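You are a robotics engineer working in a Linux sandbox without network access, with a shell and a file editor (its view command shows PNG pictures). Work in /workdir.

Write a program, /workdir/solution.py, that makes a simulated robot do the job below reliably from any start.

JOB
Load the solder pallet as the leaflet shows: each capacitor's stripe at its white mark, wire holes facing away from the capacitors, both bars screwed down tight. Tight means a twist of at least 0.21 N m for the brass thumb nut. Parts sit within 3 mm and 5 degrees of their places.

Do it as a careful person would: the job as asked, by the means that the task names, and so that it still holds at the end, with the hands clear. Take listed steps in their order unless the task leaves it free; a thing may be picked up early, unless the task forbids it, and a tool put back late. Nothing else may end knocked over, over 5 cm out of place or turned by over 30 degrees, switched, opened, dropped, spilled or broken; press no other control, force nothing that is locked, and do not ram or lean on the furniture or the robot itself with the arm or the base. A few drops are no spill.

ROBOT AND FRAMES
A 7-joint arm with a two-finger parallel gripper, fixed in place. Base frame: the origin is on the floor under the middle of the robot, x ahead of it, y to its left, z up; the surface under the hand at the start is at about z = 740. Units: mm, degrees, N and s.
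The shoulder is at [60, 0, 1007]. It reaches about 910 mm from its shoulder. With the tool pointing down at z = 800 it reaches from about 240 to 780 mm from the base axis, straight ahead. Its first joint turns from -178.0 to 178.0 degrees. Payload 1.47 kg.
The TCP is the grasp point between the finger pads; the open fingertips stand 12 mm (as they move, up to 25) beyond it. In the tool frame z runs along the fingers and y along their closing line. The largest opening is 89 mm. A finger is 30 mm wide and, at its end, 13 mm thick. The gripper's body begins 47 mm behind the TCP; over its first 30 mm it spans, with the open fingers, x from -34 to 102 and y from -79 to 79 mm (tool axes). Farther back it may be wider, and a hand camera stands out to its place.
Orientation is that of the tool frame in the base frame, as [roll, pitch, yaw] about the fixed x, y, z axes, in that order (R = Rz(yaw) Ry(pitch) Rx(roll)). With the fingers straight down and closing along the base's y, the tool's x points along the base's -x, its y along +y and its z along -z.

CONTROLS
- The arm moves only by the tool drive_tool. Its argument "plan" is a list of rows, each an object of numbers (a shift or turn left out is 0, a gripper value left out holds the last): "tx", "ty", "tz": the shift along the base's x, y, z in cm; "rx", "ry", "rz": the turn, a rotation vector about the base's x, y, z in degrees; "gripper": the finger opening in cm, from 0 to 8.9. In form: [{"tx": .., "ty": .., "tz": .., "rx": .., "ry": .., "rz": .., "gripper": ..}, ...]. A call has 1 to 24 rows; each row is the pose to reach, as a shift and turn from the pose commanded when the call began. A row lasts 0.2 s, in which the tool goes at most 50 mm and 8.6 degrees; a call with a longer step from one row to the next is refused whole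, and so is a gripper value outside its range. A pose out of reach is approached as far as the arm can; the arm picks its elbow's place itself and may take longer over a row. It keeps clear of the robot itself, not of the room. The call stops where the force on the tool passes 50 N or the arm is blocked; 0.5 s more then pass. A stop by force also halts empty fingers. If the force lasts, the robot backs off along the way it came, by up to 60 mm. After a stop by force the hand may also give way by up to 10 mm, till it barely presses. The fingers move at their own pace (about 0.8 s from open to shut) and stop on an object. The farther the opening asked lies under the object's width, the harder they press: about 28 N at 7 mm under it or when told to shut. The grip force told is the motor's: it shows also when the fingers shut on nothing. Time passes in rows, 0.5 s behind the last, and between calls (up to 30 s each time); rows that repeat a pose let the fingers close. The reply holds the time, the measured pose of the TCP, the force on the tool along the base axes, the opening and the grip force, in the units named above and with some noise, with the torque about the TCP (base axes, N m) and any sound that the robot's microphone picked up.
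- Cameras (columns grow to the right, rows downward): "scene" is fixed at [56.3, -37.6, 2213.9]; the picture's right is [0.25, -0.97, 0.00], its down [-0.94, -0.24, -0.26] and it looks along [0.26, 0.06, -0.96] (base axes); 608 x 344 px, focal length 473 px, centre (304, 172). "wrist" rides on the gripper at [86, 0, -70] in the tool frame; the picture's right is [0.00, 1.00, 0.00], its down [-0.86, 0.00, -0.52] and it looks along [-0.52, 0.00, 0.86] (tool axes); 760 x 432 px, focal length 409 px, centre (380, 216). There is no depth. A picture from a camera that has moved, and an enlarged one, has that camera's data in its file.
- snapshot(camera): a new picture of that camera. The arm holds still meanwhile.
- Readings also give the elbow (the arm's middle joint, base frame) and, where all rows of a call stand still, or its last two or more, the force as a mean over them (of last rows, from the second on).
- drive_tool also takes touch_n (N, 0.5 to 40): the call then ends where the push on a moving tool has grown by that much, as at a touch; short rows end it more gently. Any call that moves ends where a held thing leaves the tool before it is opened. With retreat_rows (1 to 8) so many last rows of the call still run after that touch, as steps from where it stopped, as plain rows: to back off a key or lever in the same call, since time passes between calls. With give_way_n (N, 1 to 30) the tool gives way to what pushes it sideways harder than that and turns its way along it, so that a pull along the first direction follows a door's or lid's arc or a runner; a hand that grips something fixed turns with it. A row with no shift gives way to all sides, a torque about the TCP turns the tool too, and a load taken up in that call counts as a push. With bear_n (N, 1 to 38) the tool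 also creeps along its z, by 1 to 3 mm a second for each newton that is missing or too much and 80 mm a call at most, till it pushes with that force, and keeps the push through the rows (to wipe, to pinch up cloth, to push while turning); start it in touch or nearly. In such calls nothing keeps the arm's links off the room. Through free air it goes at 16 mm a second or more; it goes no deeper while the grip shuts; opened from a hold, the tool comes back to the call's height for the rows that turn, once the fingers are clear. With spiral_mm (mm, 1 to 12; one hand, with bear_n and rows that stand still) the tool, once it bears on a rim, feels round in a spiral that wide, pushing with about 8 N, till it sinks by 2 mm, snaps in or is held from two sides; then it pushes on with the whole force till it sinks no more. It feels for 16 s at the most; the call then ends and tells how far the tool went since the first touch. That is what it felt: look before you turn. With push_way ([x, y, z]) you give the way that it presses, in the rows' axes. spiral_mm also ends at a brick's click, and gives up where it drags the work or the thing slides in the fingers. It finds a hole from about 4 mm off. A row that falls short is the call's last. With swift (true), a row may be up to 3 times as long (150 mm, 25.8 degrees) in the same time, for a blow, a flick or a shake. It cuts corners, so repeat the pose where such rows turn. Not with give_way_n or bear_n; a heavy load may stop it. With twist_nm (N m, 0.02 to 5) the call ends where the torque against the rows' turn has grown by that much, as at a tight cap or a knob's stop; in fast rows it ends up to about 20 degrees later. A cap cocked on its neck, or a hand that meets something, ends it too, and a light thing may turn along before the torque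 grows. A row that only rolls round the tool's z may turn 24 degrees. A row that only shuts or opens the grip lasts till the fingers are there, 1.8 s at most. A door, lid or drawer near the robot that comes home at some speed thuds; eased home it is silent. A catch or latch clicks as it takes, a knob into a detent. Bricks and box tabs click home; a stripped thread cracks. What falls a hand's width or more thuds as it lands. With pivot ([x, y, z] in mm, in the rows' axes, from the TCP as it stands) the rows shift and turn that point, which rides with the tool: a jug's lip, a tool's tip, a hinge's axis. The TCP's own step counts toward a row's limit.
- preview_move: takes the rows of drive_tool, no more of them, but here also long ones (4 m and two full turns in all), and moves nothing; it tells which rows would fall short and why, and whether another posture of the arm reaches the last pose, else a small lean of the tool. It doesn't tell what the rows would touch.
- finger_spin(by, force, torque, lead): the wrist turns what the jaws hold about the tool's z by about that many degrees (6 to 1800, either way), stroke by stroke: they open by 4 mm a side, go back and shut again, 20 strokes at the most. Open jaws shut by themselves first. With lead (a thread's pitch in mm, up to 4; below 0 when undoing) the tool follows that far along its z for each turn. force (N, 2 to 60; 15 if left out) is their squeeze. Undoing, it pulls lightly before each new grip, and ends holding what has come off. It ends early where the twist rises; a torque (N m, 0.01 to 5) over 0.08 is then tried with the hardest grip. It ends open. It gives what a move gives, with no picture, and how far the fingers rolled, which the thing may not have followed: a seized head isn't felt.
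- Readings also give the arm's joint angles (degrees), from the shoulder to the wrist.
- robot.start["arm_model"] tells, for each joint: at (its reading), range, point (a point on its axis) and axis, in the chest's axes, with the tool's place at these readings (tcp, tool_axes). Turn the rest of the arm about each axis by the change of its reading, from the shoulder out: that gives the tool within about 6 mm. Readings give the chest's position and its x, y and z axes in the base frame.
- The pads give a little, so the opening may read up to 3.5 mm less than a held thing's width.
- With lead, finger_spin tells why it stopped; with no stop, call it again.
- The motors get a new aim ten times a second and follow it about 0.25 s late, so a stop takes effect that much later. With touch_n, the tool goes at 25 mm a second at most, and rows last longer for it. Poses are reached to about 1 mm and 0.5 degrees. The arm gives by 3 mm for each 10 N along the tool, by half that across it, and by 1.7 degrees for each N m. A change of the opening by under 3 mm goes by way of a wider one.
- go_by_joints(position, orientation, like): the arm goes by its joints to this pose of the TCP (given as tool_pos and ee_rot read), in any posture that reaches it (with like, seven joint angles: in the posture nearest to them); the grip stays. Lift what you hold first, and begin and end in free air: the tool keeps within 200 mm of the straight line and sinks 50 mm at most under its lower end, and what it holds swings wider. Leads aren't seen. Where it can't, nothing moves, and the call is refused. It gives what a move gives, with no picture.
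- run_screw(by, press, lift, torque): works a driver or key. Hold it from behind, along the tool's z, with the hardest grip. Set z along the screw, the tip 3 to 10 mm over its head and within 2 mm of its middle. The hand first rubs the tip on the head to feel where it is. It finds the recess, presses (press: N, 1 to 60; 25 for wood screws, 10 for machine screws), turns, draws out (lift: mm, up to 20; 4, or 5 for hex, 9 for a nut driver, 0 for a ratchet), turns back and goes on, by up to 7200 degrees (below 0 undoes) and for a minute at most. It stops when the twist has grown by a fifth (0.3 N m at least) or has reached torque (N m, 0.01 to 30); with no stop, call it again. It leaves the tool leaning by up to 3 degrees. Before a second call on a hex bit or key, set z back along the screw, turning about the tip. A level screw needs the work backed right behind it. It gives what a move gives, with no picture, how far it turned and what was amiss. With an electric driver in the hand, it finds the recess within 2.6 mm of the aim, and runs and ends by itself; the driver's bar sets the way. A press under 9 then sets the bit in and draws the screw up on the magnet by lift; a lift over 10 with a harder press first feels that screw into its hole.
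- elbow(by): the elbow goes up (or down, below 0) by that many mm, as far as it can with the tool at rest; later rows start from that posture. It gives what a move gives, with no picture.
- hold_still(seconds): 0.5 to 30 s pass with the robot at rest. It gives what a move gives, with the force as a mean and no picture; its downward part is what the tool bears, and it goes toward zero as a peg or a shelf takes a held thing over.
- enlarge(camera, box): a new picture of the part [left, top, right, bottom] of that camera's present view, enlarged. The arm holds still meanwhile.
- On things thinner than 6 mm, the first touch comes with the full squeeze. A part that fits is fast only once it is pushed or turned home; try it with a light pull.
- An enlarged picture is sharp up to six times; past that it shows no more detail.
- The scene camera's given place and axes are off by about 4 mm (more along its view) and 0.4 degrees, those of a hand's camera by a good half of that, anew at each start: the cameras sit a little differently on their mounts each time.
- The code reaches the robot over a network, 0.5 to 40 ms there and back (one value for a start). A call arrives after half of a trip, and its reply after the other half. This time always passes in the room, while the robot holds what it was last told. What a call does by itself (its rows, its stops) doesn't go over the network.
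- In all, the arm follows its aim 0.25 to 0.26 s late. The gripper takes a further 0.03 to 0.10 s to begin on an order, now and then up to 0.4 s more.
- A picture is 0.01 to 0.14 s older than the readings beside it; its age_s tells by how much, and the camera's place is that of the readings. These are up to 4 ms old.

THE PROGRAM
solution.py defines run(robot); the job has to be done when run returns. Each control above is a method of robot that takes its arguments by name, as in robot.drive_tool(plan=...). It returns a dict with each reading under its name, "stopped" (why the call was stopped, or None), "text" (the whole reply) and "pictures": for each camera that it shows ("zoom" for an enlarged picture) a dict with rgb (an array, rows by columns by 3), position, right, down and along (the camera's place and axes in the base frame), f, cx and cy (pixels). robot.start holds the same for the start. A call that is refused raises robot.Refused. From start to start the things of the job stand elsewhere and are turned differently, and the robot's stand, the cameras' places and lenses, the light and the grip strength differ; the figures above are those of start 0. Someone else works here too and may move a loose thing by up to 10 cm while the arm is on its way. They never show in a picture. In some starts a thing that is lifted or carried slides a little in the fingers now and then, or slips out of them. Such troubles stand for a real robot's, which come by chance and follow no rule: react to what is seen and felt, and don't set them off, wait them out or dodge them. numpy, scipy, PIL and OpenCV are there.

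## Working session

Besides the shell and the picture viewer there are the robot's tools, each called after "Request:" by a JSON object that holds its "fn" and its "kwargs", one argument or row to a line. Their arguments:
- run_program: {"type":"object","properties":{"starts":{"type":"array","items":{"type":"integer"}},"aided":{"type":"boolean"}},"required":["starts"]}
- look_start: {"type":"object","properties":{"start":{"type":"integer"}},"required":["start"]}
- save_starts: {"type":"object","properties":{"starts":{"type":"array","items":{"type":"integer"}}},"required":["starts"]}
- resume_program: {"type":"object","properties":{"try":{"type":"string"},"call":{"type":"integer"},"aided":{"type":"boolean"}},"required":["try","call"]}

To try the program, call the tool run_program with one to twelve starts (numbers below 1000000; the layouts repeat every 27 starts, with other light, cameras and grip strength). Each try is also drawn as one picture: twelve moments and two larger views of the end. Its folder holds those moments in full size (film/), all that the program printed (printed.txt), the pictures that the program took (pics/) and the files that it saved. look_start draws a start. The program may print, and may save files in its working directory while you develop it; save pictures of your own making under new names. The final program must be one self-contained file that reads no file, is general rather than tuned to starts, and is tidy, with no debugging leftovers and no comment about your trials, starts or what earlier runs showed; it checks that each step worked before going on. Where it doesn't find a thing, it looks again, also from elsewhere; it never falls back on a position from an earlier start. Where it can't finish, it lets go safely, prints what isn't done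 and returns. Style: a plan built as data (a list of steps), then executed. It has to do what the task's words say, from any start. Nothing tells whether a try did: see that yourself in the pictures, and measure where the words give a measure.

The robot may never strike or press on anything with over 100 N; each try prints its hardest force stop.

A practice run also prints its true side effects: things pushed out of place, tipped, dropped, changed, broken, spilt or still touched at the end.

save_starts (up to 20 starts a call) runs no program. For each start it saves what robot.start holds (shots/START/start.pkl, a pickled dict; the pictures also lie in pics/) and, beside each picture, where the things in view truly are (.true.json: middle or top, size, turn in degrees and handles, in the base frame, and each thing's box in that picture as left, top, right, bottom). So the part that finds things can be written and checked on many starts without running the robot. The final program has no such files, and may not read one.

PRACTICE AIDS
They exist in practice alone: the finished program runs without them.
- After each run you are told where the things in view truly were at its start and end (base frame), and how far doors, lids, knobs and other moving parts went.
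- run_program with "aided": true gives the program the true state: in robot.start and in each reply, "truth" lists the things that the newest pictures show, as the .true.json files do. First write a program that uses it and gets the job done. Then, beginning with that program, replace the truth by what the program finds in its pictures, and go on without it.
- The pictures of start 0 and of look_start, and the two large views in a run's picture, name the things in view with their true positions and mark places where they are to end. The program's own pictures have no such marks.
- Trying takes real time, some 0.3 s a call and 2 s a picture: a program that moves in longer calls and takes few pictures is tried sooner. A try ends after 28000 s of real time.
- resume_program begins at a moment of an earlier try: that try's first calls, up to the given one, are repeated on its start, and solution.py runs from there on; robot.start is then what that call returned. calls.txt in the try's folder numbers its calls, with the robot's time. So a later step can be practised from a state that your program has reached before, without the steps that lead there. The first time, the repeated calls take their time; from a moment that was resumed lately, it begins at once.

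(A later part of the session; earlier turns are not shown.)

```bash
cd /workdir && cat src/44_hand.py src/46_work.py src/50_plan.py
```

```text
# ---------------------------------------------------------------- taking and leaving

HOVER = 60.0  # this far behind a grasp, the part lies in the middle of the picture
GLARE = 0.7  # a held part is known for what it is, so its colours count for little


def way_out(tool):
    """The steepest way up between the pads."""
    return unit(UP - tool[:3, 1] * tool[2, 1])


def fit_in_hand(shape, pose, picture):
    """The best fit of a held part that may have slid down, or else turned, between the pads: (score, pose)."""
    closing, out = picture.tool[:3, 1], way_out(picture.tool)
    axes, pivot = np.stack([np.cross(closing, out), closing, out], 1), carry(picture.tool, (0, 0, 15))

    def fitted(start, spread, reach):
        found = refine(shape, start, [picture], spread, axes, reach)
        return score_of(shape, found, [picture], glare=GLARE) - 0.004 * norm(turn_between(pose, found)), found

    best = best_of(fitted(shift(*-depth * out) @ pose, (0.4, 0.2, 3, 0, 1, 0), 1.5) for depth in np.arange(0, 13, 2))
    if best[0] < 0.7:
        starts = [shift(*axes @ (aside, 0, -depth)) @ turned_about(pose, pivot, angle * closing)
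                  for aside, depth, angle in (*product((-5, 0, 5), (0, 4, 8), (-20, -8, 0, 8, 20)), *product((0,), range(12, 31, 3), (0,)))]
        score, found = best_of(fitted(start, (3, 0.2, 3, 0, 8, 0), 3) for start in starts)
        best = best_of([best, (score - 0.03, found)])
    return best


class Hand(Scout):
    """Takes parts, keeps track of them between the fingers and sets them down."""

    def best_move(self, thing, seats):
        """The best move for a part that the arm can follow."""
        refused = []
        for move in moves_for(self.scene, thing, seats, self.arm.tool):
            tools = [thing.pose @ move.grasp.entry, move.goal @ move.grasp.tool]
            if any(norm(turn_between(tool, other)) < 6 and norm(tool - other) < 15 for tool in tools for other in refused + thing.tried):
                continue
            log("  move", move.cost, move.grasp.width, brief(tools[0]), "->", brief(tools[1]))  # debug
            beyond = [tool for tool in tools if not is_plain(tool) and not self.arm.reaches(shift(z=40) @ tool, tool)]
            refused += beyond
            if not beyond:
                return move
            if len(refused) > 30:
                break
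        thing.tried = []
        raise Trouble(f"there is no way to take the {thing.kind.name}")

    def approach(self, thing, seats):
        """Measures a part from behind the grasp that it seems to call for."""
        tools = []
        with suppress(Trouble):
            tools.append(thing.pose @ self.best_move(thing, seats).grasp.entry @ shift(z=-HOVER))
        self.hover_over(thing, *tools)
        self.examine(thing)

    def take(self, thing, grasp):
        """Shuts the fingers on a part, and sees how it stands between them."""
        arm, shape, tool = self.arm, thing.kind.shape, thing.pose @ grasp.entry
        out = way_out(tool)
        above = (carry(thing.pose, shape.vertices) @ out).max() - (carry(tool, hand_points(grasp.width, 0)) @ out).min() + 4
        self.travel(shift(*out * above) @ tool, grasp.width + SPARE_OPENING)
        arm.settle(shift(*out * above) @ tool, 0.7)
        arm.feel(-out * above, 6, 4)
        thing.tried.append(tool)
        if (arm.tool[:3, 3] - tool[:3, 3]) @ out > 2.5:
            raise Trouble(f"something is in the fingers' way at the {thing.kind.name}")
        arm.set_gap(grasp.width - 8)
        if abs(arm.gap - grasp.width) > 3:
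            arm.set_gap(grasp.width + SPARE_OPENING)
            raise Trouble(f"the fingers did not shut on the {thing.kind.name}")
        pose = inverse(arm.tool) @ tool @ inverse(grasp.tool)
        pose[1, 3] -= carry(pose @ grasp.tool, (0, 0, 15))[1]
        if lean_of(arm.tool @ pose) < 3:
            picture = self.eye.look_closely(carry(thing.pose, shape.vertices), 6)
            others = self.scene.bodies(thing.middle, thing)
            spread = (1, 1, 0, 0, 0, 1.5 if thing.kind.period else 0)
            seen = refine(shape, arm.tool @ pose, [picture], spread, reach=1.5, others=others)
            log("  in hand", score_of(shape, seen, [picture], others), (inverse(picture.tool) @ seen - pose)[:3, 3], turn_between(arm.tool @ pose, seen))  # debug
            pose = inverse(picture.tool) @ seen
        return Hold(thing, pose, grasp.width)

    def pick_up(self, thing, grasp):
        self.hold = self.take(thing, grasp)
        self.arm.move(shift(z=8) @ self.arm.tool, rest=1, step=8)

    def holds(self):
        return self.hold is not None and abs(self.arm.gap - self.hold.width) < 4

    def check_hold(self, goal):
        """Sees whether the part has moved between the pads, and whether it can still be brought to its goal."""
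        thing, pose, width = self.hold
        if not self.holds():
            raise Trouble(f"the {thing.kind.name} has slipped out")
        shape = thing.kind.shape
        picture = self.eye.look_closely(carry(self.arm.tool @ pose, shape.vertices), 12)
        thing.pose = picture.tool @ pose
        before = score_of(shape, thing.pose, [picture], glare=GLARE)
        score, seen = fit_in_hand(shape, thing.pose, picture)
        pixels = picture.project(carry(seen, shape.vertices)) - picture.project(carry(thing.pose, shape.vertices))
        moved = abs(pixels).max() / picture.scale(thing.middle)
        log("  hold", before, score, moved, (inverse(picture.tool) @ seen - pose)[:3, 3], turn_between(thing.pose, seen) @ picture.tool[:3, :3], "was", pose[:3].ravel())  # debug
        if moved > 0.6 and score > before + 0.08:
            log("  SLID")  # debug
            thing.pose, self.hold = seen, Hold(thing, inverse(picture.tool) @ seen, width)
            if np.isinf(Room(self.scene.heights(without=thing)).costs([goal @ inverse(self.hold.pose)], [width])[0]):
                raise Trouble(f"the {thing.kind.name} has turned too far in the fingers")

    def let_go(self):
        """Opens the fingers and draws back to where the part can be seen."""
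        thing, pose, width = self.hold
        thing.pose, thing.studied, thing.tried, self.hold = self.arm.tool @ pose, False, [], None
        self.arm.set_gap(width + SPARE_OPENING)
        self.arm.move(shift(*way_out(self.arm.tool) * HOVER) @ self.arm.tool, step=20)

    def set_down(self, goal, slack=10):
        """Lowers the held part onto the table till it touches, at most slack mm early."""
        arm, thing = self.arm, self.hold.thing
        self.travel(shift(z=45) @ goal @ inverse(self.hold.pose))
        self.check_hold(goal)
        tool = goal @ inverse(self.hold.pose)
        arm.move(shift(z=45) @ tool, rest=1)
        if not arm.feel(-33 * UP, 4, 4):
            arm.feel(-20 * UP, 4)
        if arm.tool[2, 3] > tool[2, 3] + slack:
            raise Trouble(f"the spot for the {thing.kind.name} is not free")
        self.let_go()
        rest, yaw = (goal, 0) if lean_of(goal) > 60 else (UPRIGHT, bearing(goal[:3, 0]))
        thing.pose = resting(thing.kind.shape, rest, yaw, thing.middle * [1, 1, 0] + TABLE_Z * UP)
        thing.laid = abs(goal[2, 2]) < 0.5

    def resting_places(self):
        """Poses on the table for the held part: as upright as can be, else just as it hangs in the hand."""
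        thing, pose, width = self.hold
        kind, room = thing.kind, Room(self.scene.heights(without=thing))
        for rests in ([UPRIGHT], tipping_into(kind, [UPRIGHT]), kind.rests[1:]):
            yield from (move.goal for move in moves_to_table(self.scene, room, kind, rests, [Grasp(inverse(pose), None, width, 0)]))
        for spot, _ in free_spots(self.scene, room, kind):
            tool = tool_pose(spot, bearing(outward(spot)))
            yield shift(z=TABLE_Z - carry(tool, self.outline(None))[:, 2].min()) @ tool @ pose

    def put_aside(self):
        """Leaves the held part on a free spot."""
        tried = []
        while self.holds():
            goal = next((goal for goal in self.resting_places() if all(norm(goal - other) > 40 for other in tried)), None)
            if goal is None:
                raise Trouble(f"there is no free spot for the {self.hold.thing.kind.name}")
            tried.append(goal)
            with suppress(Trouble):
                self.set_down(goal, 10 if len(tried) == 1 else 45)

    def recover(self, point):
        """After a mishap near a point: frees the hand, finds what it has lost and looks at how things stand."""
        self.put_aside()
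        if self.hold:
            thing, self.hold, here = self.hold.thing, None, self.arm.tool[:3, 3]
            count, back = len(self.scene.of_kind(thing.kind)), (thing.middle - here) * [1, 1, 0]
            self.scene.things.remove(thing)
            self.seek(thing.kind, count, here + min(norm(back), 90) * unit(back))
        else:
            self.look_around(point)

    def withdraw(self):
        self.put_aside()
        self.hold = None
        self.travel(tool_pose((380, 0, TABLE_Z + 260), 0), 89)


# ---------------------------------------------------------------- putting parts in their places

NUT_WIDTH, THREAD_START, THREAD_PITCH = 27.4, 6.6, 1.0
TIGHTENING_NM, PROOF_NM = 0.3, 0.25
PLAY_MM, PLAY_DEGREES = 2.2, 3.2  # how far off a part may be seen to sit
MOST_MOVES = 30  # for one place


class Place:
    """Where a part belongs: at an offset on the board in another place, or on the pallet; rim is its depth."""

    def __init__(self, name, kind, carrier, offset, rim):
        self.name, self.kind, self.carrier, self.offset, self.rim = name, kind, carrier, offset, rim
        self.thing = None


class Work(Hand):
    """The steps of the job."""

    def carrier_of(self, place):
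        """The shape and pose of what the place is on."""
        return (BOARDS.shape, place.carrier.thing.pose) if place.carrier else (PALLET, self.scene.fixtures[PALLET])

    def seats_of(self, place):
        """The poses in which a part is right in its place."""
        seat = self.carrier_of(place)[1] @ shift(*place.offset)
        return [seat @ turn("z", angle) for angle in range(0, 360, 30 if place.kind is NUTS else place.kind.period or 360)]

    def nearest_seat(self, place, pose):
        return min(self.seats_of(place), key=lambda seat: norm(turn_between(seat, pose)))

    def sight_carrier(self, place):
        """Measures the board or pallet anew from here, so that the camera's errors cancel."""
        shape, pose = self.carrier_of(place)
        others = [body for body in self.scene.bodies(self.arm.tool[:3, 3]) if body[1] is not pose and body[0] is not PALLET]
        picture = self.eye.look()
        edges, seen = fit_nearby(shape, pose, picture, others)
        log("  carrier", edges, (seen - pose)[:2, 3], turn_between(pose, seen)[2])  # debug
        if edges < FIRM:
            self.scene.follow(PALLET, [picture])
        elif place.carrier:
            place.carrier.thing.pose = seen
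        else:
            self.scene.shift_fixture(PALLET, seen)

    def press_home(self, place, seat, with_spiral):
        """Lowers the held part from above its seat, feeling for the bottom; gives how high it stays."""
        arm, over_rim = self.arm, shift(z=place.rim + 1.5) @ seat @ inverse(self.hold.pose)

        def height():
            return (arm.tool @ self.hold.pose)[2, 3] - seat[2, 3]

        arm.move(shift(z=10) @ over_rim, rest=1)
        if not arm.feel(over_rim[:3, 3] - arm.tool[:3, 3], 6, 4):
            arm.settle(over_rim)
            arm.feel(-(height() + 4) * UP, 5, 1.0)
        for force in (8, 12):
            if 0.7 < height() < place.rim - 0.8:
                arm.feel(-(height() + 5) * UP, force, 1.0)
        if with_spiral and abs(height() - place.rim) < 2:
            arm.drive([arm.tool] * 3, bear_n=9, spiral_mm=3)
        return height()

    def insert(self, place, seat):
        """Brings the held part into its place, and lets go of it there."""
        thing = self.hold.thing
        self.travel(shift(z=place.rim + 14) @ seat @ inverse(self.hold.pose))
        for attempt in range(6):
            self.check_hold(seat)
            self.sight_carrier(place)
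            seat = self.nearest_seat(place, seat)
            if lean_of(seat @ inverse(self.hold.pose)) < 168:
                raise Trouble(f"the {thing.kind.name} has turned in the fingers")
            height = self.press_home(place, seat, with_spiral=attempt >= 2)
            log("  insert", attempt, "height", height, (self.arm.tool @ self.hold.pose - seat)[:2, 3], turn_between(seat, self.arm.tool @ self.hold.pose))  # debug
            if height < (2.8 if place.kind is NUTS else 1.5) and self.holds():  # the thread holds a nut that has sunk
                self.let_go()
                thing.pose = seat
                return
            self.arm.move(shift(z=place.rim + 12 - height) @ self.arm.tool)
        raise Trouble(f"the {thing.kind.name} does not go into its place")

    def misfit(self, thing, place):
        """How far a part is from its place, as a share of what may pass."""
        seat = self.nearest_seat(place, thing.pose)
        miss, twist = thing.pose[:3, 3] - seat[:3, 3], turn_between(seat, thing.pose) * [1, 1, place.kind is not NUTS]
        log("  sits", place.name, miss, twist)  # debug
        return max(norm(miss) / PLAY_MM, norm(twist) / PLAY_DEGREES)

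    def sits_in(self, thing, place):
        """Whether the part under the hand is in its place; if it seems a little off, the place is measured anew."""
        misfit = self.misfit(thing, place)
        if 1 < misfit < 5:
            self.sight_carrier(place)
            misfit = self.misfit(thing, place)
        return misfit <= 1

    def choose(self, kind):
        """The loose part of a kind to try next: first any that lies on the pallet, then the nearest plain one."""
        pallet = self.scene.fixtures[PALLET]
        self.seek(kind, sum(thing.seated for thing in self.scene.of_kind(kind)) + 1, pallet[:3, 3])
        loose = [thing for thing in self.scene.of_kind(kind) if not thing.seated]
        return min(loose, default=None, key=lambda thing: (
            3 * thing.failures - 10 * is_over(PALLET, pallet, thing.middle) + (lean_of(thing.pose) > 3)
            - min(thing.score, SURE) + norm(thing.middle - pallet[:3, 3]) / 2000))

    def advance(self, thing, place):
        """Makes one move towards having a part in its place; tells whether it is seen to be there."""
        self.approach(thing, self.seats_of(place))
        if self.sits_in(thing, place):
            return True
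        seats = self.seats_of(place)
        move = self.best_move(thing, seats)
        self.pick_up(thing, move.grasp)
        if not any(move.goal is seat for seat in seats):
            self.set_down(move.goal)
            return False
        self.insert(place, move.goal)
        self.examine(thing)
        return self.sits_in(thing, place)

    def fill(self, place):
        """Sees to it that a part is right in its place, whatever comes between."""
        thing, upset = place.thing, None
        if thing:
            thing.seated = False
        for _ in range(MOST_MOVES):
            try:
                if upset is not None:
                    self.recover(upset)
                    thing = upset = None
                thing = thing or self.choose(place.kind)
                if thing is None:
                    break
                if self.advance(thing, place):
                    thing.seated, place.thing = True, thing
                    return
            except Trouble as trouble:
                log("TROUBLE", trouble)  # debug
                upset = thing.middle if thing else self.arm.tool[:3, 3]
                if thing:
                    thing.failures += 1
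        raise Trouble(f"no {place.kind.name} could be put on {place.name}")

    def inspect(self, places):
        for place in places:
            self.fill(place)

    def spin_nut(self, angle, force):
        """Turns the nut between the fingers by so much, or till it turns hard; tells whether it came tight."""
        while angle > 20:
            reply = self.arm.call("finger_spin", by=min(angle, 1080), force=force, torque=TIGHTENING_NM, lead=THREAD_PITCH)
            if reply["stopped"]:
                return "torque asked for" in reply["stopped"]
            angle -= max(reply.get("fingers rolled", 0), 180)
        return False

    def withstands_stroke(self, tool):
        """Turns the nut slowly from a tool pose, with the hardest grip; tells whether it withstood the proof twist."""
        arm = self.arm
        arm.move(tool)
        arm.set_gap(0)
        stopped = arm.drive([arm.tool @ turn("z", angle) for angle in range(2, 49, 2)], twist_nm=PROOF_NM)
        arm.set_gap(NUT_WIDTH + SPARE_OPENING)
        return "torque" in (stopped or "")

    def turn_nut(self, thing, height):
        """Turns a nut down its stud by a height, or till it is tight; tells whether it came tight."""
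        position = thing.pose[:3, 3] + (7 + fingertip(NUT_WIDTH)) * UP
        tool = tool_pose(position, bearing(outward(position)))
        self.take(thing, Grasp(inverse(thing.pose) @ tool, inverse(thing.pose) @ tool, NUT_WIDTH, 0))
        tight = self.spin_nut(360 * height / THREAD_PITCH, 15)
        if not tight:  # weak fingers slip on a nut that is down before they feel the rise
            tight = sum(self.withstands_stroke(shift(z=-height) @ tool) for _ in range(4)) >= 2
            self.spin_nut(120, 60)
        self.arm.move(shift(z=HOVER) @ self.arm.tool, step=20)
        return tight

    def height_on_stud(self, place):
        """How far the nut under the hand stands above its bar."""
        thing, shape = place.thing, NUTS.shape
        picture = self.eye.look_closely(carry(thing.pose, shape.vertices), 14)
        others, lowest = self.scene.bodies(thing.middle, thing), shift(z=-THREAD_START) @ self.seats_of(place)[0]
        poses = [refine(shape, shift(z=z) @ lowest, [picture], (0.3, 0.3, 3, 0, 0, 0), reach=1.5, others=others) for z in range(0, 8, 2)]
        edges, pose = best_of((edge_agreement(shape, pose, [picture], others), pose) for pose in poses)
        log("  nut", edges, (pose - lowest)[:3, 3])  # debug
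        if edges < FIRM:
            raise Trouble("the thumb nut is not to be seen on its stud")
        thing.pose = pose
        return pose[2, 3] - lowest[2, 3]

    def tighten(self, place):
        """Turns a thumb nut down till it is tight, and sees that it stands on its bar."""
        height = THREAD_START
        for _ in range(6):
            try:
                tight = self.turn_nut(place.thing, max(height, 0.8))
                self.sight_carrier(place)
                height = self.height_on_stud(place)
                if tight and height < 2:
                    return
            except Trouble as trouble:
                log("TROUBLE", trouble)  # debug
                self.look_around(place.thing.middle)
        raise Trouble("the thumb nut does not come tight on its bar")


# ---------------------------------------------------------------- the plan

Step = namedtuple("Step", "words action arguments")


def make_plan():
    """The steps in the leaflet's order."""
    names = ("far left", "far right", "near left", "near right")
    boards = [Place(f"the {name} pocket", BOARDS, None, (x, y, PLATE), 3.7) for name, (x, y) in zip(names, POCKETS)]
    fittings = (([BLUE_RELAYS, BLUE_RELAYS, BLACK_RELAYS, BLACK_RELAYS], RELAY_SEAT, 6.9),
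                ([CAPACITORS] * 4, CAPACITOR_SEAT, 6.6),
                ([TERMINALS] * 4, TERMINAL_SEAT, 6.0))
    parts = [Place(f"the {name} board", kind, board, (*seat, BOARD), rim)
             for kinds, seat, rim in fittings for name, kind, board in zip(names, kinds, boards)]
    rows, nut_level = list(zip(("left", "right"), POST_ROWS)), POST + BAR + THREAD_START
    bars = [Place(f"the {side} posts", BARS, None, (x, 0, POST), STUD - POST) for side, x in rows]
    nuts = [Place(f"the {side} stud", NUTS, None, (x, 0, nut_level), STUD - nut_level) for side, x in rows]

    def filling(place):
        return Step(f"put a {place.kind.name} on {place.name}", Work.fill, (place,))

    def tightening(place):
        return Step(f"screw down the nut on {place.name}", Work.tighten, (place,))

    return [Step("find the pallet", Work.find_pallet, ()),
            Step("find the parts", Work.survey, ()),
            *map(filling, boards + parts),
            Step("check the parts on the boards", Work.inspect, (parts,)),
            *map(filling, bars),
            *(step(nut) for nut in nuts for step in (filling, tightening)),
            Step("check the parts beside the bars", Work.inspect, (parts[4:],)),
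            Step("take the hand away", Work.withdraw, ())]


def run(robot):
    work, steps = Work(robot), make_plan()
    try:
        while steps:
            log("STEP", steps[0].words, "cpu", _time.process_time())  # debug
            steps[0].action(work, *steps[0].arguments)
            steps.pop(0)
    except Exception as reason:
        import traceback; log("FAILED", traceback.format_exc())  # debug
        print(f"Stopped: {reason}.")
        print("Not done: " + "; ".join(step.words for step in steps) + ".")
        try:
            work.withdraw()
        except Trouble as trouble:
            print(f"The hand is not clear: {trouble}.")
```

```bash
cd /workdir && df -h /workdir | tail -1 && free -m
```

```text
/dev/vda        252G  2.9G   79G   4% /
               total        used        free      shared  buff/cache   available
Mem:            3987         354        3538          13         326        3633
Swap:              0           0           0
```

Request:
{"fn": "run_program", "kwargs": {
  "starts": [61,91,103,109,113,114,115,116,119,120,121,123]
}}

```text
start 61: the program ran to its end; ended at 1561 s after 751 calls; force stops 0; side effects: none; picture: runs/025_start61/film.png
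truly, at the start (base frame, mm): small circuit board middle [319.0, -483.0, 753.0], turned 93.0 degrees; small circuit board middle [323.0, -330.0, 753.0], turned -112.0 degrees; small circuit board middle [435.0, -602.0, 753.0], turned 102.0 degrees; small circuit board middle [453.0, -354.0, 753.0], turned -104.0 degrees; blue power relay middle [267.0, 57.0, 755.0], turned -177.0 degrees; blue power relay middle [536.0, 376.0, 755.0], turned 50.0 degrees; black power relay middle [381.0, 347.0, 755.0], turned -81.0 degrees; black power relay middle [663.0, 223.0, 755.0], turned 157.0 degrees; capacitor middle [573.0, 129.0, 767.0], turned 141.0 degrees; capacitor middle [492.0, 211.0, 767.0], turned -125.0 degrees; capacitor middle [418.0, 193.0, 767.0], turned 104.0 degrees; capacitor middle [322.0, 283.0, 767.0], turned 168.0 degrees; terminal block middle [503.0, 271.0, 762.0], turned -68.0 degrees; terminal block middle [363.0, 207.0, 762.0], turned 107.0 degrees; terminal block middle [655.0, 14.0, 750.0], turned -179.0 degrees; terminal block middle [485.0, 130.0, 762.0], turned 99.0 degrees
truly, at the end (base frame, mm): small circuit board middle [371.0, -11.0, 764.0], turned -90.0 degrees; small circuit board middle [483.0, -10.0, 764.0], turned -90.0 degrees; small circuit board middle [371.0, -148.0, 764.0], turned -90.0 degrees; small circuit board middle [483.0, -149.0, 764.0], turned -90.0 degrees; blue power relay middle [483.0, 28.0, 768.0], turned 90.0 degrees; black power relay middle [371.0, -110.0, 768.0], turned 90.0 degrees; black power relay middle [371.0, 27.0, 768.0], turned -90.0 degrees; capacitor middle [390.0, -50.0, 768.0], turned -90.0 degrees; capacitor middle [500.0, -188.0, 768.0], turned -91.0 degrees; capacitor middle [389.0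, -187.0, 768.0], turned -90.0 degrees; terminal block middle [347.0, -50.0, 763.0], turned -90.0 degrees; terminal block middle [346.0, -187.0, 763.0], turned -90.0 degrees; hold-down bar middle [427.0, -111.0, 789.0], turned -90.0 degrees; hold-down bar middle [427.0, 27.0, 789.0], turned 90.0 degrees; brass thumb nut middle [427.0, -111.0, 805.0], turned -95.0 degrees; brass thumb nut middle [426.0, 27.0, 805.0], turned 19.0 degrees

start 91: the program ran to its end; ended at 1582 s after 739 calls; force stops 0; side effects: none; picture: runs/025_start91/film.png
truly, at the start (base frame, mm): small circuit board middle [334.0, -287.0, 753.0], turned -89.0 degrees; small circuit board middle [312.0, -117.0, 753.0], turned -88.0 degrees; small circuit board middle [474.0, -288.0, 753.0], turned -80.0 degrees; small circuit board middle [440.0, -125.0, 753.0], turned -103.0 degrees; blue power relay middle [290.0, 551.0, 755.0], turned -98.0 degrees; blue power relay middle [644.0, 304.0, 755.0], turned 84.0 degrees; black power relay middle [418.0, 559.0, 755.0], turned 23.0 degrees; black power relay middle [540.0, 563.0, 755.0], turned -107.0 degrees; capacitor middle [553.0, 411.0, 767.0], turned -70.0 degrees; capacitor middle [492.0, 411.0, 767.0], turned -125.0 degrees; capacitor middle [407.0, 421.0, 767.0], turned 91.0 degrees; capacitor middle [322.0, 424.0, 767.0], turned 122.0 degrees; terminal block middle [281.0, 334.0, 750.0], turned 106.0 degrees; terminal block middle [653.0, 380.0, 750.0], turned 177.0 degrees; terminal block middle [649.0, 136.0, 750.0], turned -143.0 degrees; terminal block middle [275.0, 251.0, 750.0], turned -105.0 degrees
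truly, at the end (base frame, mm): small circuit board middle [371.0, 51.0, 764.0], turned -90.0 degrees; small circuit board middle [483.0, 51.0, 764.0], turned -90.0 degrees; small circuit board middle [370.0, 189.0, 764.0], turned -90.0 degrees; small circuit board middle [483.0, 189.0, 764.0], turned -90.0 degrees; blue power relay middle [483.0, 89.0, 768.0], turned 90.0 degrees; blue power relay middle [483.0, 228.0, 768.0], turned -90.0 degrees; black power relay middle [370.0, 226.0, 768.0], turned 90.0 degrees; black power relay middle [370.0, 90.0, 768.0], turned 90.0 degrees; capacitor middle [388.0, 149.0, 768.0], turned -90.0 degrees; capacitor middle [501.0, 151.0, 768.0], turned -90.0 degrees; capacitor middle [501.0, 12.0, 768.0], turned -90.0 degrees; capacitor middle [389.0, 12.0, 768.0], turned -90.0 degrees; terminal block middle [345.0, 150.0, 763.0], turned -90.0 degrees; terminal block middle [346.0, 13.0, 763.0], turned -90.0 degrees; terminal block middle [458.0, 11.0, 763.0], turned -90.0 degrees; terminal block middle [458.0, 150.0, 763.0], turned -90.0 degrees

start 103: the program ran to its end; ended at 1859 s after 895 calls; force stops 0; side effects: none; picture: runs/025_start103/film.png
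truly, at the start (base frame, mm): small circuit board middle [481.0, -559.0, 753.0], turned -8.0 degrees; small circuit board middle [432.0, -291.0, 753.0], turned -98.0 degrees; small circuit board middle [544.0, -418.0, 753.0], turned -93.0 degrees; small circuit board middle [542.0, -270.0, 753.0], turned -87.0 degrees; blue power relay middle [751.0, 329.0, 755.0], turned 150.0 degrees; blue power relay middle [370.0, 377.0, 755.0], turned 3.0 degrees; black power relay middle [472.0, 408.0, 755.0], turned -21.0 degrees; black power relay middle [697.0, 123.0, 755.0], turned -36.0 degrees; capacitor middle [610.0, 258.0, 767.0], turned 153.0 degrees; capacitor middle [579.0, 137.0, 755.0], turned -121.0 degrees; capacitor middle [531.0, 261.0, 767.0], turned -30.0 degrees; capacitor middle [507.0, 200.0, 767.0], turned -142.0 degrees; terminal block middle [695.0, 317.0, 762.0], turned 62.0 degrees; terminal block middle [734.0, 190.0, 750.0], turned 95.0 degrees; terminal block middle [723.0, 51.0, 750.0], turned 80.0 degrees; terminal block middle [449.0, 279.0, 762.0], turned 88.0 degrees
truly, at the end (base frame, mm): small circuit board middle [471.0, -98.0, 764.0], turned -90.0 degrees; small circuit board middle [583.0, -99.0, 764.0], turned -90.0 degrees; small circuit board middle [471.0, 40.0, 764.0], turned -90.0 degrees; small circuit board middle [583.0, 40.0, 764.0], turned -90.0 degrees; blue power relay middle [583.0, -61.0, 768.0], turned -90.0 degrees; blue power relay middle [583.0, 78.0, 768.0], turned -90.0 degrees; black power relay middle [471.0, -60.0, 768.0], turned 90.0 degrees; black power relay middle [472.0, 77.0, 768.0], turned 90.0 degrees; capacitor middle [602.0, -138.0, 768.0], turned -93.0 degrees; capacitor middle [489.0,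 -138.0, 768.0], turned -90.0 degrees; capacitor middle [601.0, 1.0, 768.0], turned -90.0 degrees; terminal block middle [446.0, 1.0, 763.0], turned -90.0 degrees; terminal block middle [558.0, -138.0, 763.0], turned -90.0 degrees; terminal block middle [447.0, -137.0, 763.0], turned -90.0 degrees; hold-down bar middle [527.0, -61.0, 789.0], turned 90.0 degrees; hold-down bar middle [527.0, 77.0, 789.0], turned 90.0 degrees

start 109: the program ran to its end; ended at 1513 s after 732 calls; force stops 0; side effects: none; picture: runs/025_start109/film.png
truly, at the start (base frame, mm): small circuit board middle [414.0, -513.0, 753.0], turned 101.0 degrees; small circuit board middle [422.0, -289.0, 753.0], turned -97.0 degrees; small circuit board middle [528.0, -436.0, 753.0], turned 93.0 degrees; small circuit board middle [848.0, -340.0, 753.0], turned -95.0 degrees; blue power relay middle [363.0, 358.0, 755.0], turned -5.0 degrees; blue power relay middle [513.0, 433.0, 755.0], turned 125.0 degrees; black power relay middle [665.0, 431.0, 755.0], turned -154.0 degrees; black power relay middle [668.0, 349.0, 767.0], turned 80.0 degrees; capacitor middle [760.0, 327.0, 755.0], turned -116.0 degrees; capacitor middle [576.0, 263.0, 767.0], turned -127.0 degrees; capacitor middle [507.0, 343.0, 767.0], turned 88.0 degrees; capacitor middle [487.0, 278.0, 767.0], turned -155.0 degrees; terminal block middle [695.0, 48.0, 750.0], turned -170.0 degrees; terminal block middle [458.0, 358.0, 762.0], turned -151.0 degrees; terminal block middle [706.0, 112.0, 750.0], turned -53.0 degrees; terminal block middle [744.0, -65.0, 750.0], turned 59.0 degrees
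truly, at the end (base frame, mm): small circuit board middle [470.0, -99.0, 764.0], turned -90.0 degrees; small circuit board middle [583.0, 39.0, 764.0], turned -90.0 degrees; small circuit board middle [583.0, -99.0, 764.0], turned -90.0 degrees; small circuit board middle [470.0, 40.0, 764.0], turned -90.0 degrees; blue power relay middle [583.0, 77.0, 768.0], turned -90.0 degrees; blue power relay middle [583.0, -62.0, 768.0], turned -89.0 degrees; black power relay middle [470.0, -61.0, 768.0], turned 90.0 degrees; black power relay middle [470.0, 77.0, 768.0], turned 90.0 degrees; capacitor middle [488.0, -138.0, 768.0], turned -91.0 degrees; capacitor middle [601.0, 1.0, 768.0], turned -90.0 degrees; capacitor middle [602.0, -139.0, 768.0], turned -90.0 degrees; terminal block middle [558.0, 0.0, 763.0], turned -89.0 degrees; terminal block middle [446.0, -138.0, 763.0], turned -90.0 degrees; terminal block middle [445.0, 1.0, 763.0], turned -90.0 degrees; terminal block middle [559.0, -139.0, 763.0], turned -90.0 degrees; hold-down bar middle [528.0, -61.0, 789.0], turned -90.0 degrees

start 113: the program ran to its end; ended at 1368 s after 638 calls; force stops 0; side effects: none; picture: runs/025_start113/film.png
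truly, at the start (base frame, mm): small circuit board middle [369.0, -529.0, 753.0], turned 77.0 degrees; small circuit board middle [382.0, -331.0, 753.0], turned -95.0 degrees; small circuit board middle [505.0, -479.0, 753.0], turned -94.0 degrees; small circuit board middle [496.0, -328.0, 753.0], turned -93.0 degrees; blue power relay middle [605.0, 360.0, 755.0], turned -114.0 degrees; blue power relay middle [733.0, 292.0, 755.0], turned -17.0 degrees; black power relay middle [432.0, 346.0, 755.0], turned 163.0 degrees; black power relay middle [708.0, 220.0, 755.0], turned 84.0 degrees; capacitor middle [597.0, 201.0, 767.0], turned -70.0 degrees; capacitor middle [543.0, 131.0, 767.0], turned -94.0 degrees; capacitor middle [439.0, 122.0, 767.0], turned -48.0 degrees; capacitor middle [329.0, 110.0, 755.0], turned 122.0 degrees; terminal block middle [341.0, 321.0, 750.0], turned 37.0 degrees; terminal block middle [386.0, 191.0, 762.0], turned 165.0 degrees; terminal block middle [649.0, 61.0, 750.0], turned 34.0 degrees; terminal block middle [384.0, 150.0, 762.0], turned -21.0 degrees
truly, at the end (base frame, mm): small circuit board middle [421.0, -149.0, 764.0], turned -90.0 degrees; small circuit board middle [533.0, -149.0, 764.0], turned -90.0 degrees; small circuit board middle [421.0, -11.0, 764.0], turned -90.0 degrees; small circuit board middle [533.0, -11.0, 764.0], turned -90.0 degrees; blue power relay middle [533.0, -112.0, 768.0], turned 90.0 degrees; black power relay middle [421.0, -111.0, 768.0], turned -89.0 degrees; black power relay middle [421.0, 26.0, 768.0], turned -90.0 degrees; capacitor middle [440.0, -188.0, 768.0], turned -90.0 degrees; capacitor middle [551.0, -189.0, 768.0], turned -90.0 degrees; capacitor middle [440.0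, -50.0, 768.0], turned -90.0 degrees; terminal block middle [396.0, -188.0, 763.0], turned -90.0 degrees; terminal block middle [397.0, -51.0, 763.0], turned -90.0 degrees; terminal block middle [508.0, -189.0, 763.0], turned -90.0 degrees; hold-down bar middle [477.0, 27.0, 789.0], turned 90.0 degrees; hold-down bar middle [477.0, -111.0, 789.0], turned 90.0 degrees; brass thumb nut middle [477.0, -111.0, 805.0], turned 136.0 degrees

start 114: the program ran to its end; ended at 1359 s after 669 calls; force stops 0; side effects: none; picture: runs/025_start114/film.png
truly, at the start (base frame, mm): small circuit board middle [328.0, -293.0, 753.0], turned -85.0 degrees; small circuit board middle [330.0, -113.0, 753.0], turned -86.0 degrees; small circuit board middle [443.0, -278.0, 753.0], turned -101.0 degrees; small circuit board middle [443.0, -124.0, 753.0], turned -83.0 degrees; blue power relay middle [267.0, 462.0, 755.0], turned -34.0 degrees; blue power relay middle [616.0, 574.0, 755.0], turned 103.0 degrees; black power relay middle [337.0, 554.0, 755.0], turned -87.0 degrees; black power relay middle [673.0, 514.0, 755.0], turned 119.0 degrees; capacitor middle [574.0, 383.0, 767.0], turned -60.0 degrees; capacitor middle [481.0, 397.0, 767.0], turned -125.0 degrees; capacitor middle [420.0, 397.0, 767.0], turned -30.0 degrees; capacitor middle [325.0, 400.0, 767.0], turned -115.0 degrees; terminal block middle [261.0, 524.0, 750.0], turned -67.0 degrees; terminal block middle [532.0, 337.0, 762.0], turned 132.0 degrees; terminal block middle [664.0, 126.0, 750.0], turned -169.0 degrees; terminal block middle [687.0, 421.0, 750.0], turned -125.0 degrees
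truly, at the end (base frame, mm): small circuit board middle [371.0, 51.0, 764.0], turned -90.0 degrees; small circuit board middle [483.0, 52.0, 764.0], turned -90.0 degrees; small circuit board middle [370.0, 190.0, 764.0], turned -90.0 degrees; small circuit board middle [483.0, 189.0, 764.0], turned -90.0 degrees; blue power relay middle [484.0, 90.0, 768.0], turned 90.0 degrees; blue power relay middle [484.0, 227.0, 768.0], turned -90.0 degrees; black power relay middle [370.0, 228.0, 768.0], turned 90.0 degrees; black power relay middle [371.0, 89.0, 768.0], turned -90.0 degrees; capacitor middle [390.0, 12.0, 768.0], turned -90.0 degrees; capacitor middle [501.0, 13.0, 768.0], turned -90.0 degrees; capacitor middle [502.0, 150.0, 768.0], turned -90.0 degrees; capacitor middle [388.0, 150.0, 768.0], turned -90.0 degrees; terminal block middle [347.0, 12.0, 763.0], turned -89.0 degrees; terminal block middle [458.0, 13.0, 763.0], turned -90.0 degrees; terminal block middle [345.0, 151.0, 763.0], turned -90.0 degrees; hold-down bar middle [426.0, 89.0, 789.0], turned 90.0 degrees

start 115: the program ran to its end; ended at 1358 s after 669 calls; force stops 0; side effects: none; picture: runs/025_start115/film.png
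truly, at the start (base frame, mm): small circuit board middle [319.0, -483.0, 753.0], turned 93.0 degrees; small circuit board middle [323.0, -330.0, 753.0], turned -112.0 degrees; small circuit board middle [435.0, -602.0, 753.0], turned 102.0 degrees; small circuit board middle [453.0, -354.0, 753.0], turned -104.0 degrees; blue power relay middle [267.0, 57.0, 755.0], turned -177.0 degrees; blue power relay middle [536.0, 376.0, 755.0], turned 50.0 degrees; black power relay middle [381.0, 347.0, 755.0], turned -81.0 degrees; black power relay middle [663.0, 223.0, 755.0], turned 157.0 degrees; capacitor middle [573.0, 129.0, 767.0], turned 141.0 degrees; capacitor middle [492.0, 211.0, 767.0], turned -125.0 degrees; capacitor middle [418.0, 193.0, 767.0], turned 104.0 degrees; capacitor middle [322.0, 283.0, 767.0], turned 168.0 degrees; terminal block middle [503.0, 271.0, 762.0], turned -68.0 degrees; terminal block middle [363.0, 207.0, 762.0], turned 107.0 degrees; terminal block middle [655.0, 14.0, 750.0], turned -179.0 degrees; terminal block middle [485.0, 130.0, 762.0], turned 99.0 degrees
truly, at the end (base frame, mm): small circuit board middle [370.0, -10.0, 764.0], turned -90.0 degrees; small circuit board middle [483.0, -10.0, 764.0], turned -90.0 degrees; small circuit board middle [371.0, -148.0, 764.0], turned -90.0 degrees; small circuit board middle [483.0, -149.0, 764.0], turned -90.0 degrees; blue power relay middle [483.0, -111.0, 768.0], turned -90.0 degrees; black power relay middle [371.0, -110.0, 768.0], turned 90.0 degrees; black power relay middle [370.0, 28.0, 768.0], turned -90.0 degrees; capacitor middle [502.0, -49.0, 768.0], turned -91.0 degrees; capacitor middle [388.0, -49.0, 768.0], turned -90.0 degrees; capacitor middle [502.0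, -189.0, 768.0], turned -90.0 degrees; capacitor middle [389.0, -187.0, 768.0], turned -92.0 degrees; terminal block middle [346.0, -187.0, 763.0], turned -91.0 degrees; terminal block middle [346.0, -49.0, 763.0], turned -90.0 degrees; terminal block middle [459.0, -188.0, 763.0], turned -91.0 degrees; hold-down bar middle [428.0, -111.0, 789.0], turned -90.0 degrees; hold-down bar middle [427.0, 27.0, 789.0], turned 90.0 degrees

start 116: the program ran to its end; ended at 1327 s after 604 calls; force stops 0; side effects: none; picture: runs/025_start116/film.png
truly, at the start (base frame, mm): small circuit board middle [427.0, -483.0, 753.0], turned -112.0 degrees; small circuit board middle [424.0, -301.0, 753.0], turned -92.0 degrees; small circuit board middle [557.0, -442.0, 753.0], turned -96.0 degrees; small circuit board middle [533.0, -277.0, 753.0], turned -91.0 degrees; blue power relay middle [510.0, 431.0, 755.0], turned -20.0 degrees; blue power relay middle [391.0, 407.0, 755.0], turned -6.0 degrees; black power relay middle [497.0, 332.0, 767.0], turned 180.0 degrees; black power relay middle [776.0, 367.0, 755.0], turned 90.0 degrees; capacitor middle [717.0, 138.0, 755.0], turned 36.0 degrees; capacitor middle [604.0, 239.0, 767.0], turned -68.0 degrees; capacitor middle [525.0, 248.0, 767.0], turned -99.0 degrees; capacitor middle [448.0, 183.0, 767.0], turned 113.0 degrees; terminal block middle [684.0, 263.0, 762.0], turned 114.0 degrees; terminal block middle [688.0, 180.0, 762.0], turned 28.0 degrees; terminal block middle [568.0, 408.0, 750.0], turned -103.0 degrees; terminal block middle [707.0, -39.0, 750.0], turned 119.0 degrees
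truly, at the end (base frame, mm): small circuit board middle [471.0, -99.0, 764.0], turned -90.0 degrees; small circuit board middle [583.0, -98.0, 764.0], turned -90.0 degrees; small circuit board middle [471.0, 40.0, 764.0], turned -90.0 degrees; small circuit board middle [582.0, 39.0, 764.0], turned -90.0 degrees; blue power relay middle [584.0, -60.0, 768.0], turned 90.0 degrees; black power relay middle [471.0, 78.0, 768.0], turned 90.0 degrees; black power relay middle [471.0, -61.0, 768.0], turned -91.0 degrees; capacitor middle [602.0, -137.0, 768.0], turned -90.0 degrees; capacitor middle [489.0, -138.0, 768.0], turned -90.0 degrees; capacitor middle [601.0, 0.0, 768.0], turned -90.0 degrees; terminal block middle [447.0, 1.0, 763.0], turned -90.0 degrees; terminal block middle [559.0, -137.0, 763.0], turned -90.0 degrees; terminal block middle [445.0, -138.0, 763.0], turned -90.0 degrees; terminal block middle [557.0, 1.0, 763.0], turned -90.0 degrees; hold-down bar middle [528.0, -60.0, 789.0], turned 90.0 degrees; hold-down bar middle [528.0, 77.0, 789.0], turned -90.0 degrees

start 119: the program ran to its end; ended at 1200 s after 566 calls; force stops 0; side effects: none; picture: runs/025_start119/film.png
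truly, at the start (base frame, mm): small circuit board middle [313.0, -507.0, 753.0], turned -76.0 degrees; small circuit board middle [328.0, -303.0, 753.0], turned -100.0 degrees; small circuit board middle [442.0, -422.0, 753.0], turned -94.0 degrees; small circuit board middle [444.0, -271.0, 753.0], turned -80.0 degrees; blue power relay middle [285.0, 398.0, 755.0], turned -115.0 degrees; blue power relay middle [573.0, 397.0, 755.0], turned 85.0 degrees; black power relay middle [353.0, 335.0, 767.0], turned -179.0 degrees; black power relay middle [412.0, 256.0, 767.0], turned -94.0 degrees; capacitor middle [579.0, 134.0, 755.0], turned -87.0 degrees; capacitor middle [534.0, 310.0, 767.0], turned 3.0 degrees; capacitor middle [501.0, 263.0, 767.0], turned -71.0 degrees; capacitor middle [364.0, 199.0, 767.0], turned 127.0 degrees; terminal block middle [264.0, 153.0, 750.0], turned -38.0 degrees; terminal block middle [621.0, 132.0, 750.0], turned -13.0 degrees; terminal block middle [357.0, 415.0, 750.0], turned -47.0 degrees; terminal block middle [671.0, -95.0, 750.0], turned 18.0 degrees
truly, at the end (base frame, mm): small circuit board middle [371.0, -99.0, 764.0], turned -90.0 degrees; small circuit board middle [483.0, -98.0, 764.0], turned -90.0 degrees; small circuit board middle [370.0, 39.0, 764.0], turned -90.0 degrees; small circuit board middle [482.0, 40.0, 764.0], turned -90.0 degrees; blue power relay middle [483.0, -61.0, 768.0], turned 90.0 degrees; blue power relay middle [482.0, 78.0, 768.0], turned -90.0 degrees; black power relay middle [371.0, -61.0, 768.0], turned 90.0 degrees; black power relay middle [370.0, 77.0, 768.0], turned 90.0 degrees; capacitor middle [500.0, 1.0, 768.0], turned -91.0 degrees; capacitor middle [388.0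, -138.0, 768.0], turned -91.0 degrees; capacitor middle [388.0, 0.0, 768.0], turned -90.0 degrees; capacitor middle [501.0, -138.0, 768.0], turned -90.0 degrees; terminal block middle [457.0, 0.0, 763.0], turned -90.0 degrees; terminal block middle [345.0, 0.0, 763.0], turned -90.0 degrees; terminal block middle [345.0, -137.0, 763.0], turned -91.0 degrees; terminal block middle [458.0, -137.0, 763.0], turned -90.0 degrees

start 120: the program ran to its end; ended at 1441 s after 706 calls; force stops 0; side effects: none; picture: runs/025_start120/film.png
truly, at the start (base frame, mm): small circuit board middle [371.0, -313.0, 753.0], turned -89.0 degrees; small circuit board middle [388.0, -171.0, 753.0], turned -87.0 degrees; small circuit board middle [480.0, -323.0, 753.0], turned -94.0 degrees; small circuit board middle [498.0, -172.0, 753.0], turned -83.0 degrees; blue power relay middle [456.0, 529.0, 755.0], turned 146.0 degrees; blue power relay middle [590.0, 524.0, 755.0], turned 150.0 degrees; black power relay middle [379.0, 508.0, 755.0], turned -20.0 degrees; black power relay middle [627.0, 289.0, 767.0], turned 71.0 degrees; capacitor middle [596.0, 356.0, 767.0], turned 28.0 degrees; capacitor middle [546.0, 358.0, 767.0], turned -126.0 degrees; capacitor middle [458.0, 302.0, 767.0], turned -159.0 degrees; capacitor middle [334.0, 297.0, 755.0], turned 98.0 degrees; terminal block middle [442.0, 420.0, 762.0], turned -152.0 degrees; terminal block middle [699.0, 294.0, 750.0], turned 138.0 degrees; terminal block middle [321.0, 251.0, 750.0], turned -47.0 degrees; terminal block middle [699.0, 191.0, 750.0], turned -74.0 degrees
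truly, at the end (base frame, mm): small circuit board middle [420.0, 2.0, 764.0], turned -90.0 degrees; small circuit board middle [532.0, 1.0, 764.0], turned -90.0 degrees; small circuit board middle [421.0, 139.0, 764.0], turned -90.0 degrees; small circuit board middle [533.0, 139.0, 764.0], turned -90.0 degrees; blue power relay middle [533.0, 177.0, 768.0], turned -90.0 degrees; blue power relay middle [532.0, 38.0, 768.0], turned -90.0 degrees; black power relay middle [420.0, 40.0, 768.0], turned 90.0 degrees; black power relay middle [422.0, 177.0, 768.0], turned -90.0 degrees; capacitor middle [438.0, -37.0, 768.0], turned -89.0 degrees; capacitor middle [440.0, 100.0, 768.0], turned -91.0 degrees; capacitor middle [550.0, 100.0, 768.0], turned -90.0 degrees; capacitor middle [550.0, -38.0, 768.0], turned -87.0 degrees; terminal block middle [396.0, 100.0, 763.0], turned -90.0 degrees; terminal block middle [395.0, -37.0, 763.0], turned -90.0 degrees; terminal block middle [507.0, 100.0, 763.0], turned -90.0 degrees; terminal block middle [507.0, -39.0, 763.0], turned -90.0 degrees

start 121: the program ran to its end; ended at 1450 s after 682 calls; force stops 0; side effects: none; picture: runs/025_start121/film.png
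truly, at the start (base frame, mm): small circuit board middle [371.0, -490.0, 753.0], turned 79.0 degrees; small circuit board middle [382.0, -335.0, 753.0], turned -77.0 degrees; small circuit board middle [508.0, -510.0, 753.0], turned -87.0 degrees; small circuit board middle [501.0, -316.0, 753.0], turned -90.0 degrees; blue power relay middle [389.0, 373.0, 755.0], turned 43.0 degrees; blue power relay middle [705.0, 75.0, 755.0], turned -41.0 degrees; black power relay middle [451.0, 284.0, 767.0], turned -180.0 degrees; black power relay middle [510.0, 353.0, 755.0], turned -93.0 degrees; capacitor middle [583.0, 281.0, 767.0], turned -105.0 degrees; capacitor middle [560.0, 209.0, 767.0], turned 12.0 degrees; capacitor middle [510.0, 198.0, 767.0], turned 155.0 degrees; capacitor middle [420.0, 142.0, 767.0], turned -92.0 degrees; terminal block middle [309.0, 206.0, 750.0], turned -85.0 degrees; terminal block middle [686.0, 300.0, 750.0], turned 13.0 degrees; terminal block middle [613.0, 350.0, 750.0], turned -51.0 degrees; terminal block middle [488.0, 153.0, 762.0], turned -72.0 degrees
truly, at the end (base frame, mm): small circuit board middle [422.0, -10.0, 764.0], turned -90.0 degrees; small circuit board middle [533.0, -150.0, 764.0], turned -90.0 degrees; small circuit board middle [422.0, -148.0, 764.0], turned -90.0 degrees; small circuit board middle [533.0, -11.0, 764.0], turned -90.0 degrees; blue power relay middle [534.0, -112.0, 768.0], turned -90.0 degrees; blue power relay middle [534.0, 26.0, 768.0], turned 90.0 degrees; black power relay middle [422.0, 28.0, 768.0], turned 90.0 degrees; black power relay middle [422.0, -111.0, 768.0], turned 90.0 degrees; capacitor middle [440.0, -187.0, 768.0], turned -90.0 degrees; capacitor middle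 [440.0, -49.0, 768.0], turned -89.0 degrees; capacitor middle [552.0, -188.0, 768.0], turned -90.0 degrees; capacitor middle [552.0, -50.0, 768.0], turned -89.0 degrees; terminal block middle [509.0, -189.0, 763.0], turned -90.0 degrees; terminal block middle [397.0, -49.0, 763.0], turned -90.0 degrees; terminal block middle [397.0, -187.0, 763.0], turned -90.0 degrees; terminal block middle [509.0, -51.0, 763.0], turned -90.0 degrees

start 123: the program ran to its end; ended at 1647 s after 813 calls; force stops 0; side effects: none; picture: runs/025_start123/film.png
truly, at the start (base frame, mm): small circuit board middle [410.0, -271.0, 753.0], turned 93.0 degrees; small circuit board middle [411.0, -117.0, 753.0], turned -89.0 degrees; small circuit board middle [551.0, -270.0, 753.0], turned -94.0 degrees; small circuit board middle [538.0, -115.0, 753.0], turned -92.0 degrees; blue power relay middle [395.0, 553.0, 755.0], turned -60.0 degrees; blue power relay middle [706.0, 234.0, 755.0], turned -164.0 degrees; black power relay middle [784.0, 395.0, 755.0], turned -85.0 degrees; black power relay middle [742.0, 330.0, 755.0], turned -129.0 degrees; capacitor middle [629.0, 403.0, 767.0], turned -110.0 degrees; capacitor middle [597.0, 349.0, 767.0], turned -49.0 degrees; capacitor middle [455.0, 414.0, 767.0], turned -136.0 degrees; capacitor middle [411.0, 371.0, 767.0], turned 66.0 degrees; terminal block middle [474.0, 582.0, 750.0], turned 171.0 degrees; terminal block middle [554.0, 326.0, 762.0], turned -115.0 degrees; terminal block middle [422.0, 283.0, 747.0], turned 179.0 degrees; terminal block middle [590.0, 567.0, 750.0], turned 142.0 degrees
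truly, at the end (base frame, mm): small circuit board middle [471.0, 51.0, 764.0], turned -90.0 degrees; small circuit board middle [583.0, 50.0, 764.0], turned -90.0 degrees; small circuit board middle [471.0, 190.0, 764.0], turned -90.0 degrees; small circuit board middle [583.0, 189.0, 764.0], turned -90.0 degrees; blue power relay middle [583.0, 88.0, 768.0], turned 90.0 degrees; blue power relay middle [583.0, 227.0, 768.0], turned 90.0 degrees; black power relay middle [472.0, 89.0, 768.0], turned -90.0 degrees; black power relay middle [471.0, 228.0, 768.0], turned 89.0 degrees; capacitor middle [489.0, 151.0, 768.0], turned -90.0 degrees; capacitor middle [601.0, 150.0, 768.0], turned -91.0 degrees; capacitor middle [489.0, 12.0, 768.0], turned -90.0 degrees; capacitor middle [601.0, 12.0, 768.0], turned -89.0 degrees; terminal block middle [446.0, 12.0, 763.0], turned -90.0 degrees; terminal block middle [558.0, 11.0, 763.0], turned -90.0 degrees; terminal block middle [558.0, 150.0, 763.0], turned -90.0 degrees; terminal block middle [445.0, 151.0, 763.0], turned -90.0 degrees
```

```bash
cd /workdir; cat rl.py; cat t29.py; ls runs/025_start61; for s in 61 91 103 109 113 114 115 116 119 120 121 123; do echo "== $s"; cat runs/025_start$s/printed.txt; grep -c . runs/025_start$s/log.txt; grep TROUBLE runs/025_start$s/log.txt | sort | uniq -c; done
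```

```text
# rl.py RUN [start..]: summary of the logs of a run
import sys,glob,re
run=sys.argv[1]
for d in sorted(glob.glob(f'runs/{run}_start*'),key=lambda d:int(d.split('start')[1])):
    s=d.split('start')[1]
    if len(sys.argv)>2 and s not in sys.argv[2:]: continue
    try: L=open(d+'/log.txt').read().splitlines()
    except Exception: print(s,'no log'); continue
    steps=[l for l in L if l.startswith('STEP')]; calls=[l for l in L if l.startswith('   #')]
    ins=[int(l.split()[1]) for l in L if l.startswith('  insert')]
    print(f'== {s}: steps {len(steps)} last "{steps[-1][5:]}" calls {len(calls)} retries {sum(i>0 for i in ins)} slid {sum("SLID" in l for l in L)} study {sum(l.startswith("  study") for l in L)}')
    n=0;st=''
    for i,l in enumerate(L):
        if l.startswith('   #'): n=l.split()[0]
        if l.startswith('STEP'): st=l[5:].split(' cpu')[0].replace('put a ','').replace('its seat on the ','')
        if l.startswith('TROUBLE') or 'SLID' in l: print('    ',i+1,n,st,'|',l[:150].strip())
# re-run confirm on all examine pictures of runs: t29.py RUN kindname starts..
from t9 import *
import lib; lib.log=lambda *a:None
run,name=sys.argv[1:3]; out=[]
for s in map(int,sys.argv[3:]):
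    pic,P,pal,L=setup(run,s); n=0
    sc=Scene(); sc.add_fixture(PALLET,pal)
    m=re.findall(r'fixture True \S+ \((.*?)\| (\S+)',L)[-1]; sc.add_fixture(TRAY,shift(*map(float,m[0].split()))@turn('z',float(m[1])))
    boards=[Thing(BOARDS,pal@shift(x,y,PLATE),1) for x,y in POCKETS]; step=''
    for l in L.splitlines():
        if l.startswith('STEP'): step=l[5:20]
        if l.startswith('   #'): n=int(l.split()[0][1:]); gap=float(l.split('gap ')[1].split()[0])
        m=re.match(r'  examine ([a-z ]*'+name+r'[a-z ]*) (\S+) \((.*?)\| (\S+) lean (\S+)\)',l)
        if m and float(m[5])<1 and float(m[2])>.3 and n in P:
            kind=[k for k in KINDS if k.name==m[1]][0]
            th=Thing(kind,shift(*map(float,m[3].split()))@turn('z',float(m[4])),.8); sc.things=boards+[th]
            f=sc.confirm(th,[pic(n,gap)]); flip=norm(turn_between(th.pose,f[0][1]))>20
            out.append((f[0][0],f[1][0]/f[0][0]))
            if flip or f[1][0]>.88*f[0][0] or f[0][0]<.45: print(s,n,step,m[1],'old',m[2],'new',[round(a,2) for a,_ in f],brief(f[0][1]),'FLIP'*flip,flush=True)
print(name,len(out),np.percentile(out,(0,5,25,50,75,95,100),axis=0).T.round(2))
calls.txt
film
film.png
log.txt
pics
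printed.txt
solution.py
== 61
1149
      1 TROUBLE the arm was stopped in row 15: the held thing left the tool; the commanded pose is now the measured one
      1 TROUBLE the arm was stopped in row 16: the held thing left the tool; the commanded pose is now the measured one
== 91
1155
      2 TROUBLE the arm was stopped in row 12: the held thing left the tool; the commanded pose is now the measured one
      1 TROUBLE the arm was stopped in row 24: the held thing left the tool; the commanded pose is now the measured one
      1 TROUBLE the arm was stopped in row 7: the held thing left the tool; the commanded pose is now the measured one
      1 TROUBLE the arm was stopped in row 9: the held thing left the tool; the commanded pose is now the measured one
== 103
1367
      1 TROUBLE the arm was stopped in row 11: the held thing left the tool; the commanded pose is now the measured one
      1 TROUBLE the arm was stopped in row 15: the held thing left the tool; the commanded pose is now the measured one
      1 TROUBLE the arm was stopped in row 20: the held thing left the tool; the commanded pose is now the measured one
      1 TROUBLE the arm was stopped in row 7: the held thing left the tool; the commanded pose is now the measured one
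== 109
1131
      1 TROUBLE the arm was stopped in row 24: the held thing left the tool; the commanded pose is now the measured one
      1 TROUBLE the spot for the capacitor is not free
== 113
1013
      1 TROUBLE the capacitor is not where it was seen
== 114
1051
      1 TROUBLE something is in the fingers' way at the blue relay
== 115
1051
      1 TROUBLE the arm was stopped in row 8: the held thing left the tool; the commanded pose is now the measured one
== 116
969
== 119
910
      1 TROUBLE the arm was stopped in row 17: the held thing left the tool; the commanded pose is now the measured one
== 120
1096
      1 TROUBLE the arm was stopped in row 11: the held thing left the tool; the commanded pose is now the measured one
      1 TROUBLE the arm was stopped in row 18: the held thing left the tool; the commanded pose is now the measured one
== 121
1082
      1 TROUBLE the arm was stopped in row 14: the held thing left the tool; the commanded pose is now the measured one
      2 TROUBLE the arm was stopped in row 8: the held thing left the tool; the commanded pose is now the measured one
== 123
1246
      1 TROUBLE the arm was stopped in row 13: the held thing left the tool; the commanded pose is now the measured one
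      1 TROUBLE the arm was stopped in row 14: the held thing left the tool; the commanded pose is now the measured one
      1 TROUBLE the arm was stopped in row 8: the held thing left the tool; the commanded pose is now the measured one
      1 TROUBLE the fingers did not shut on the blue relay
```

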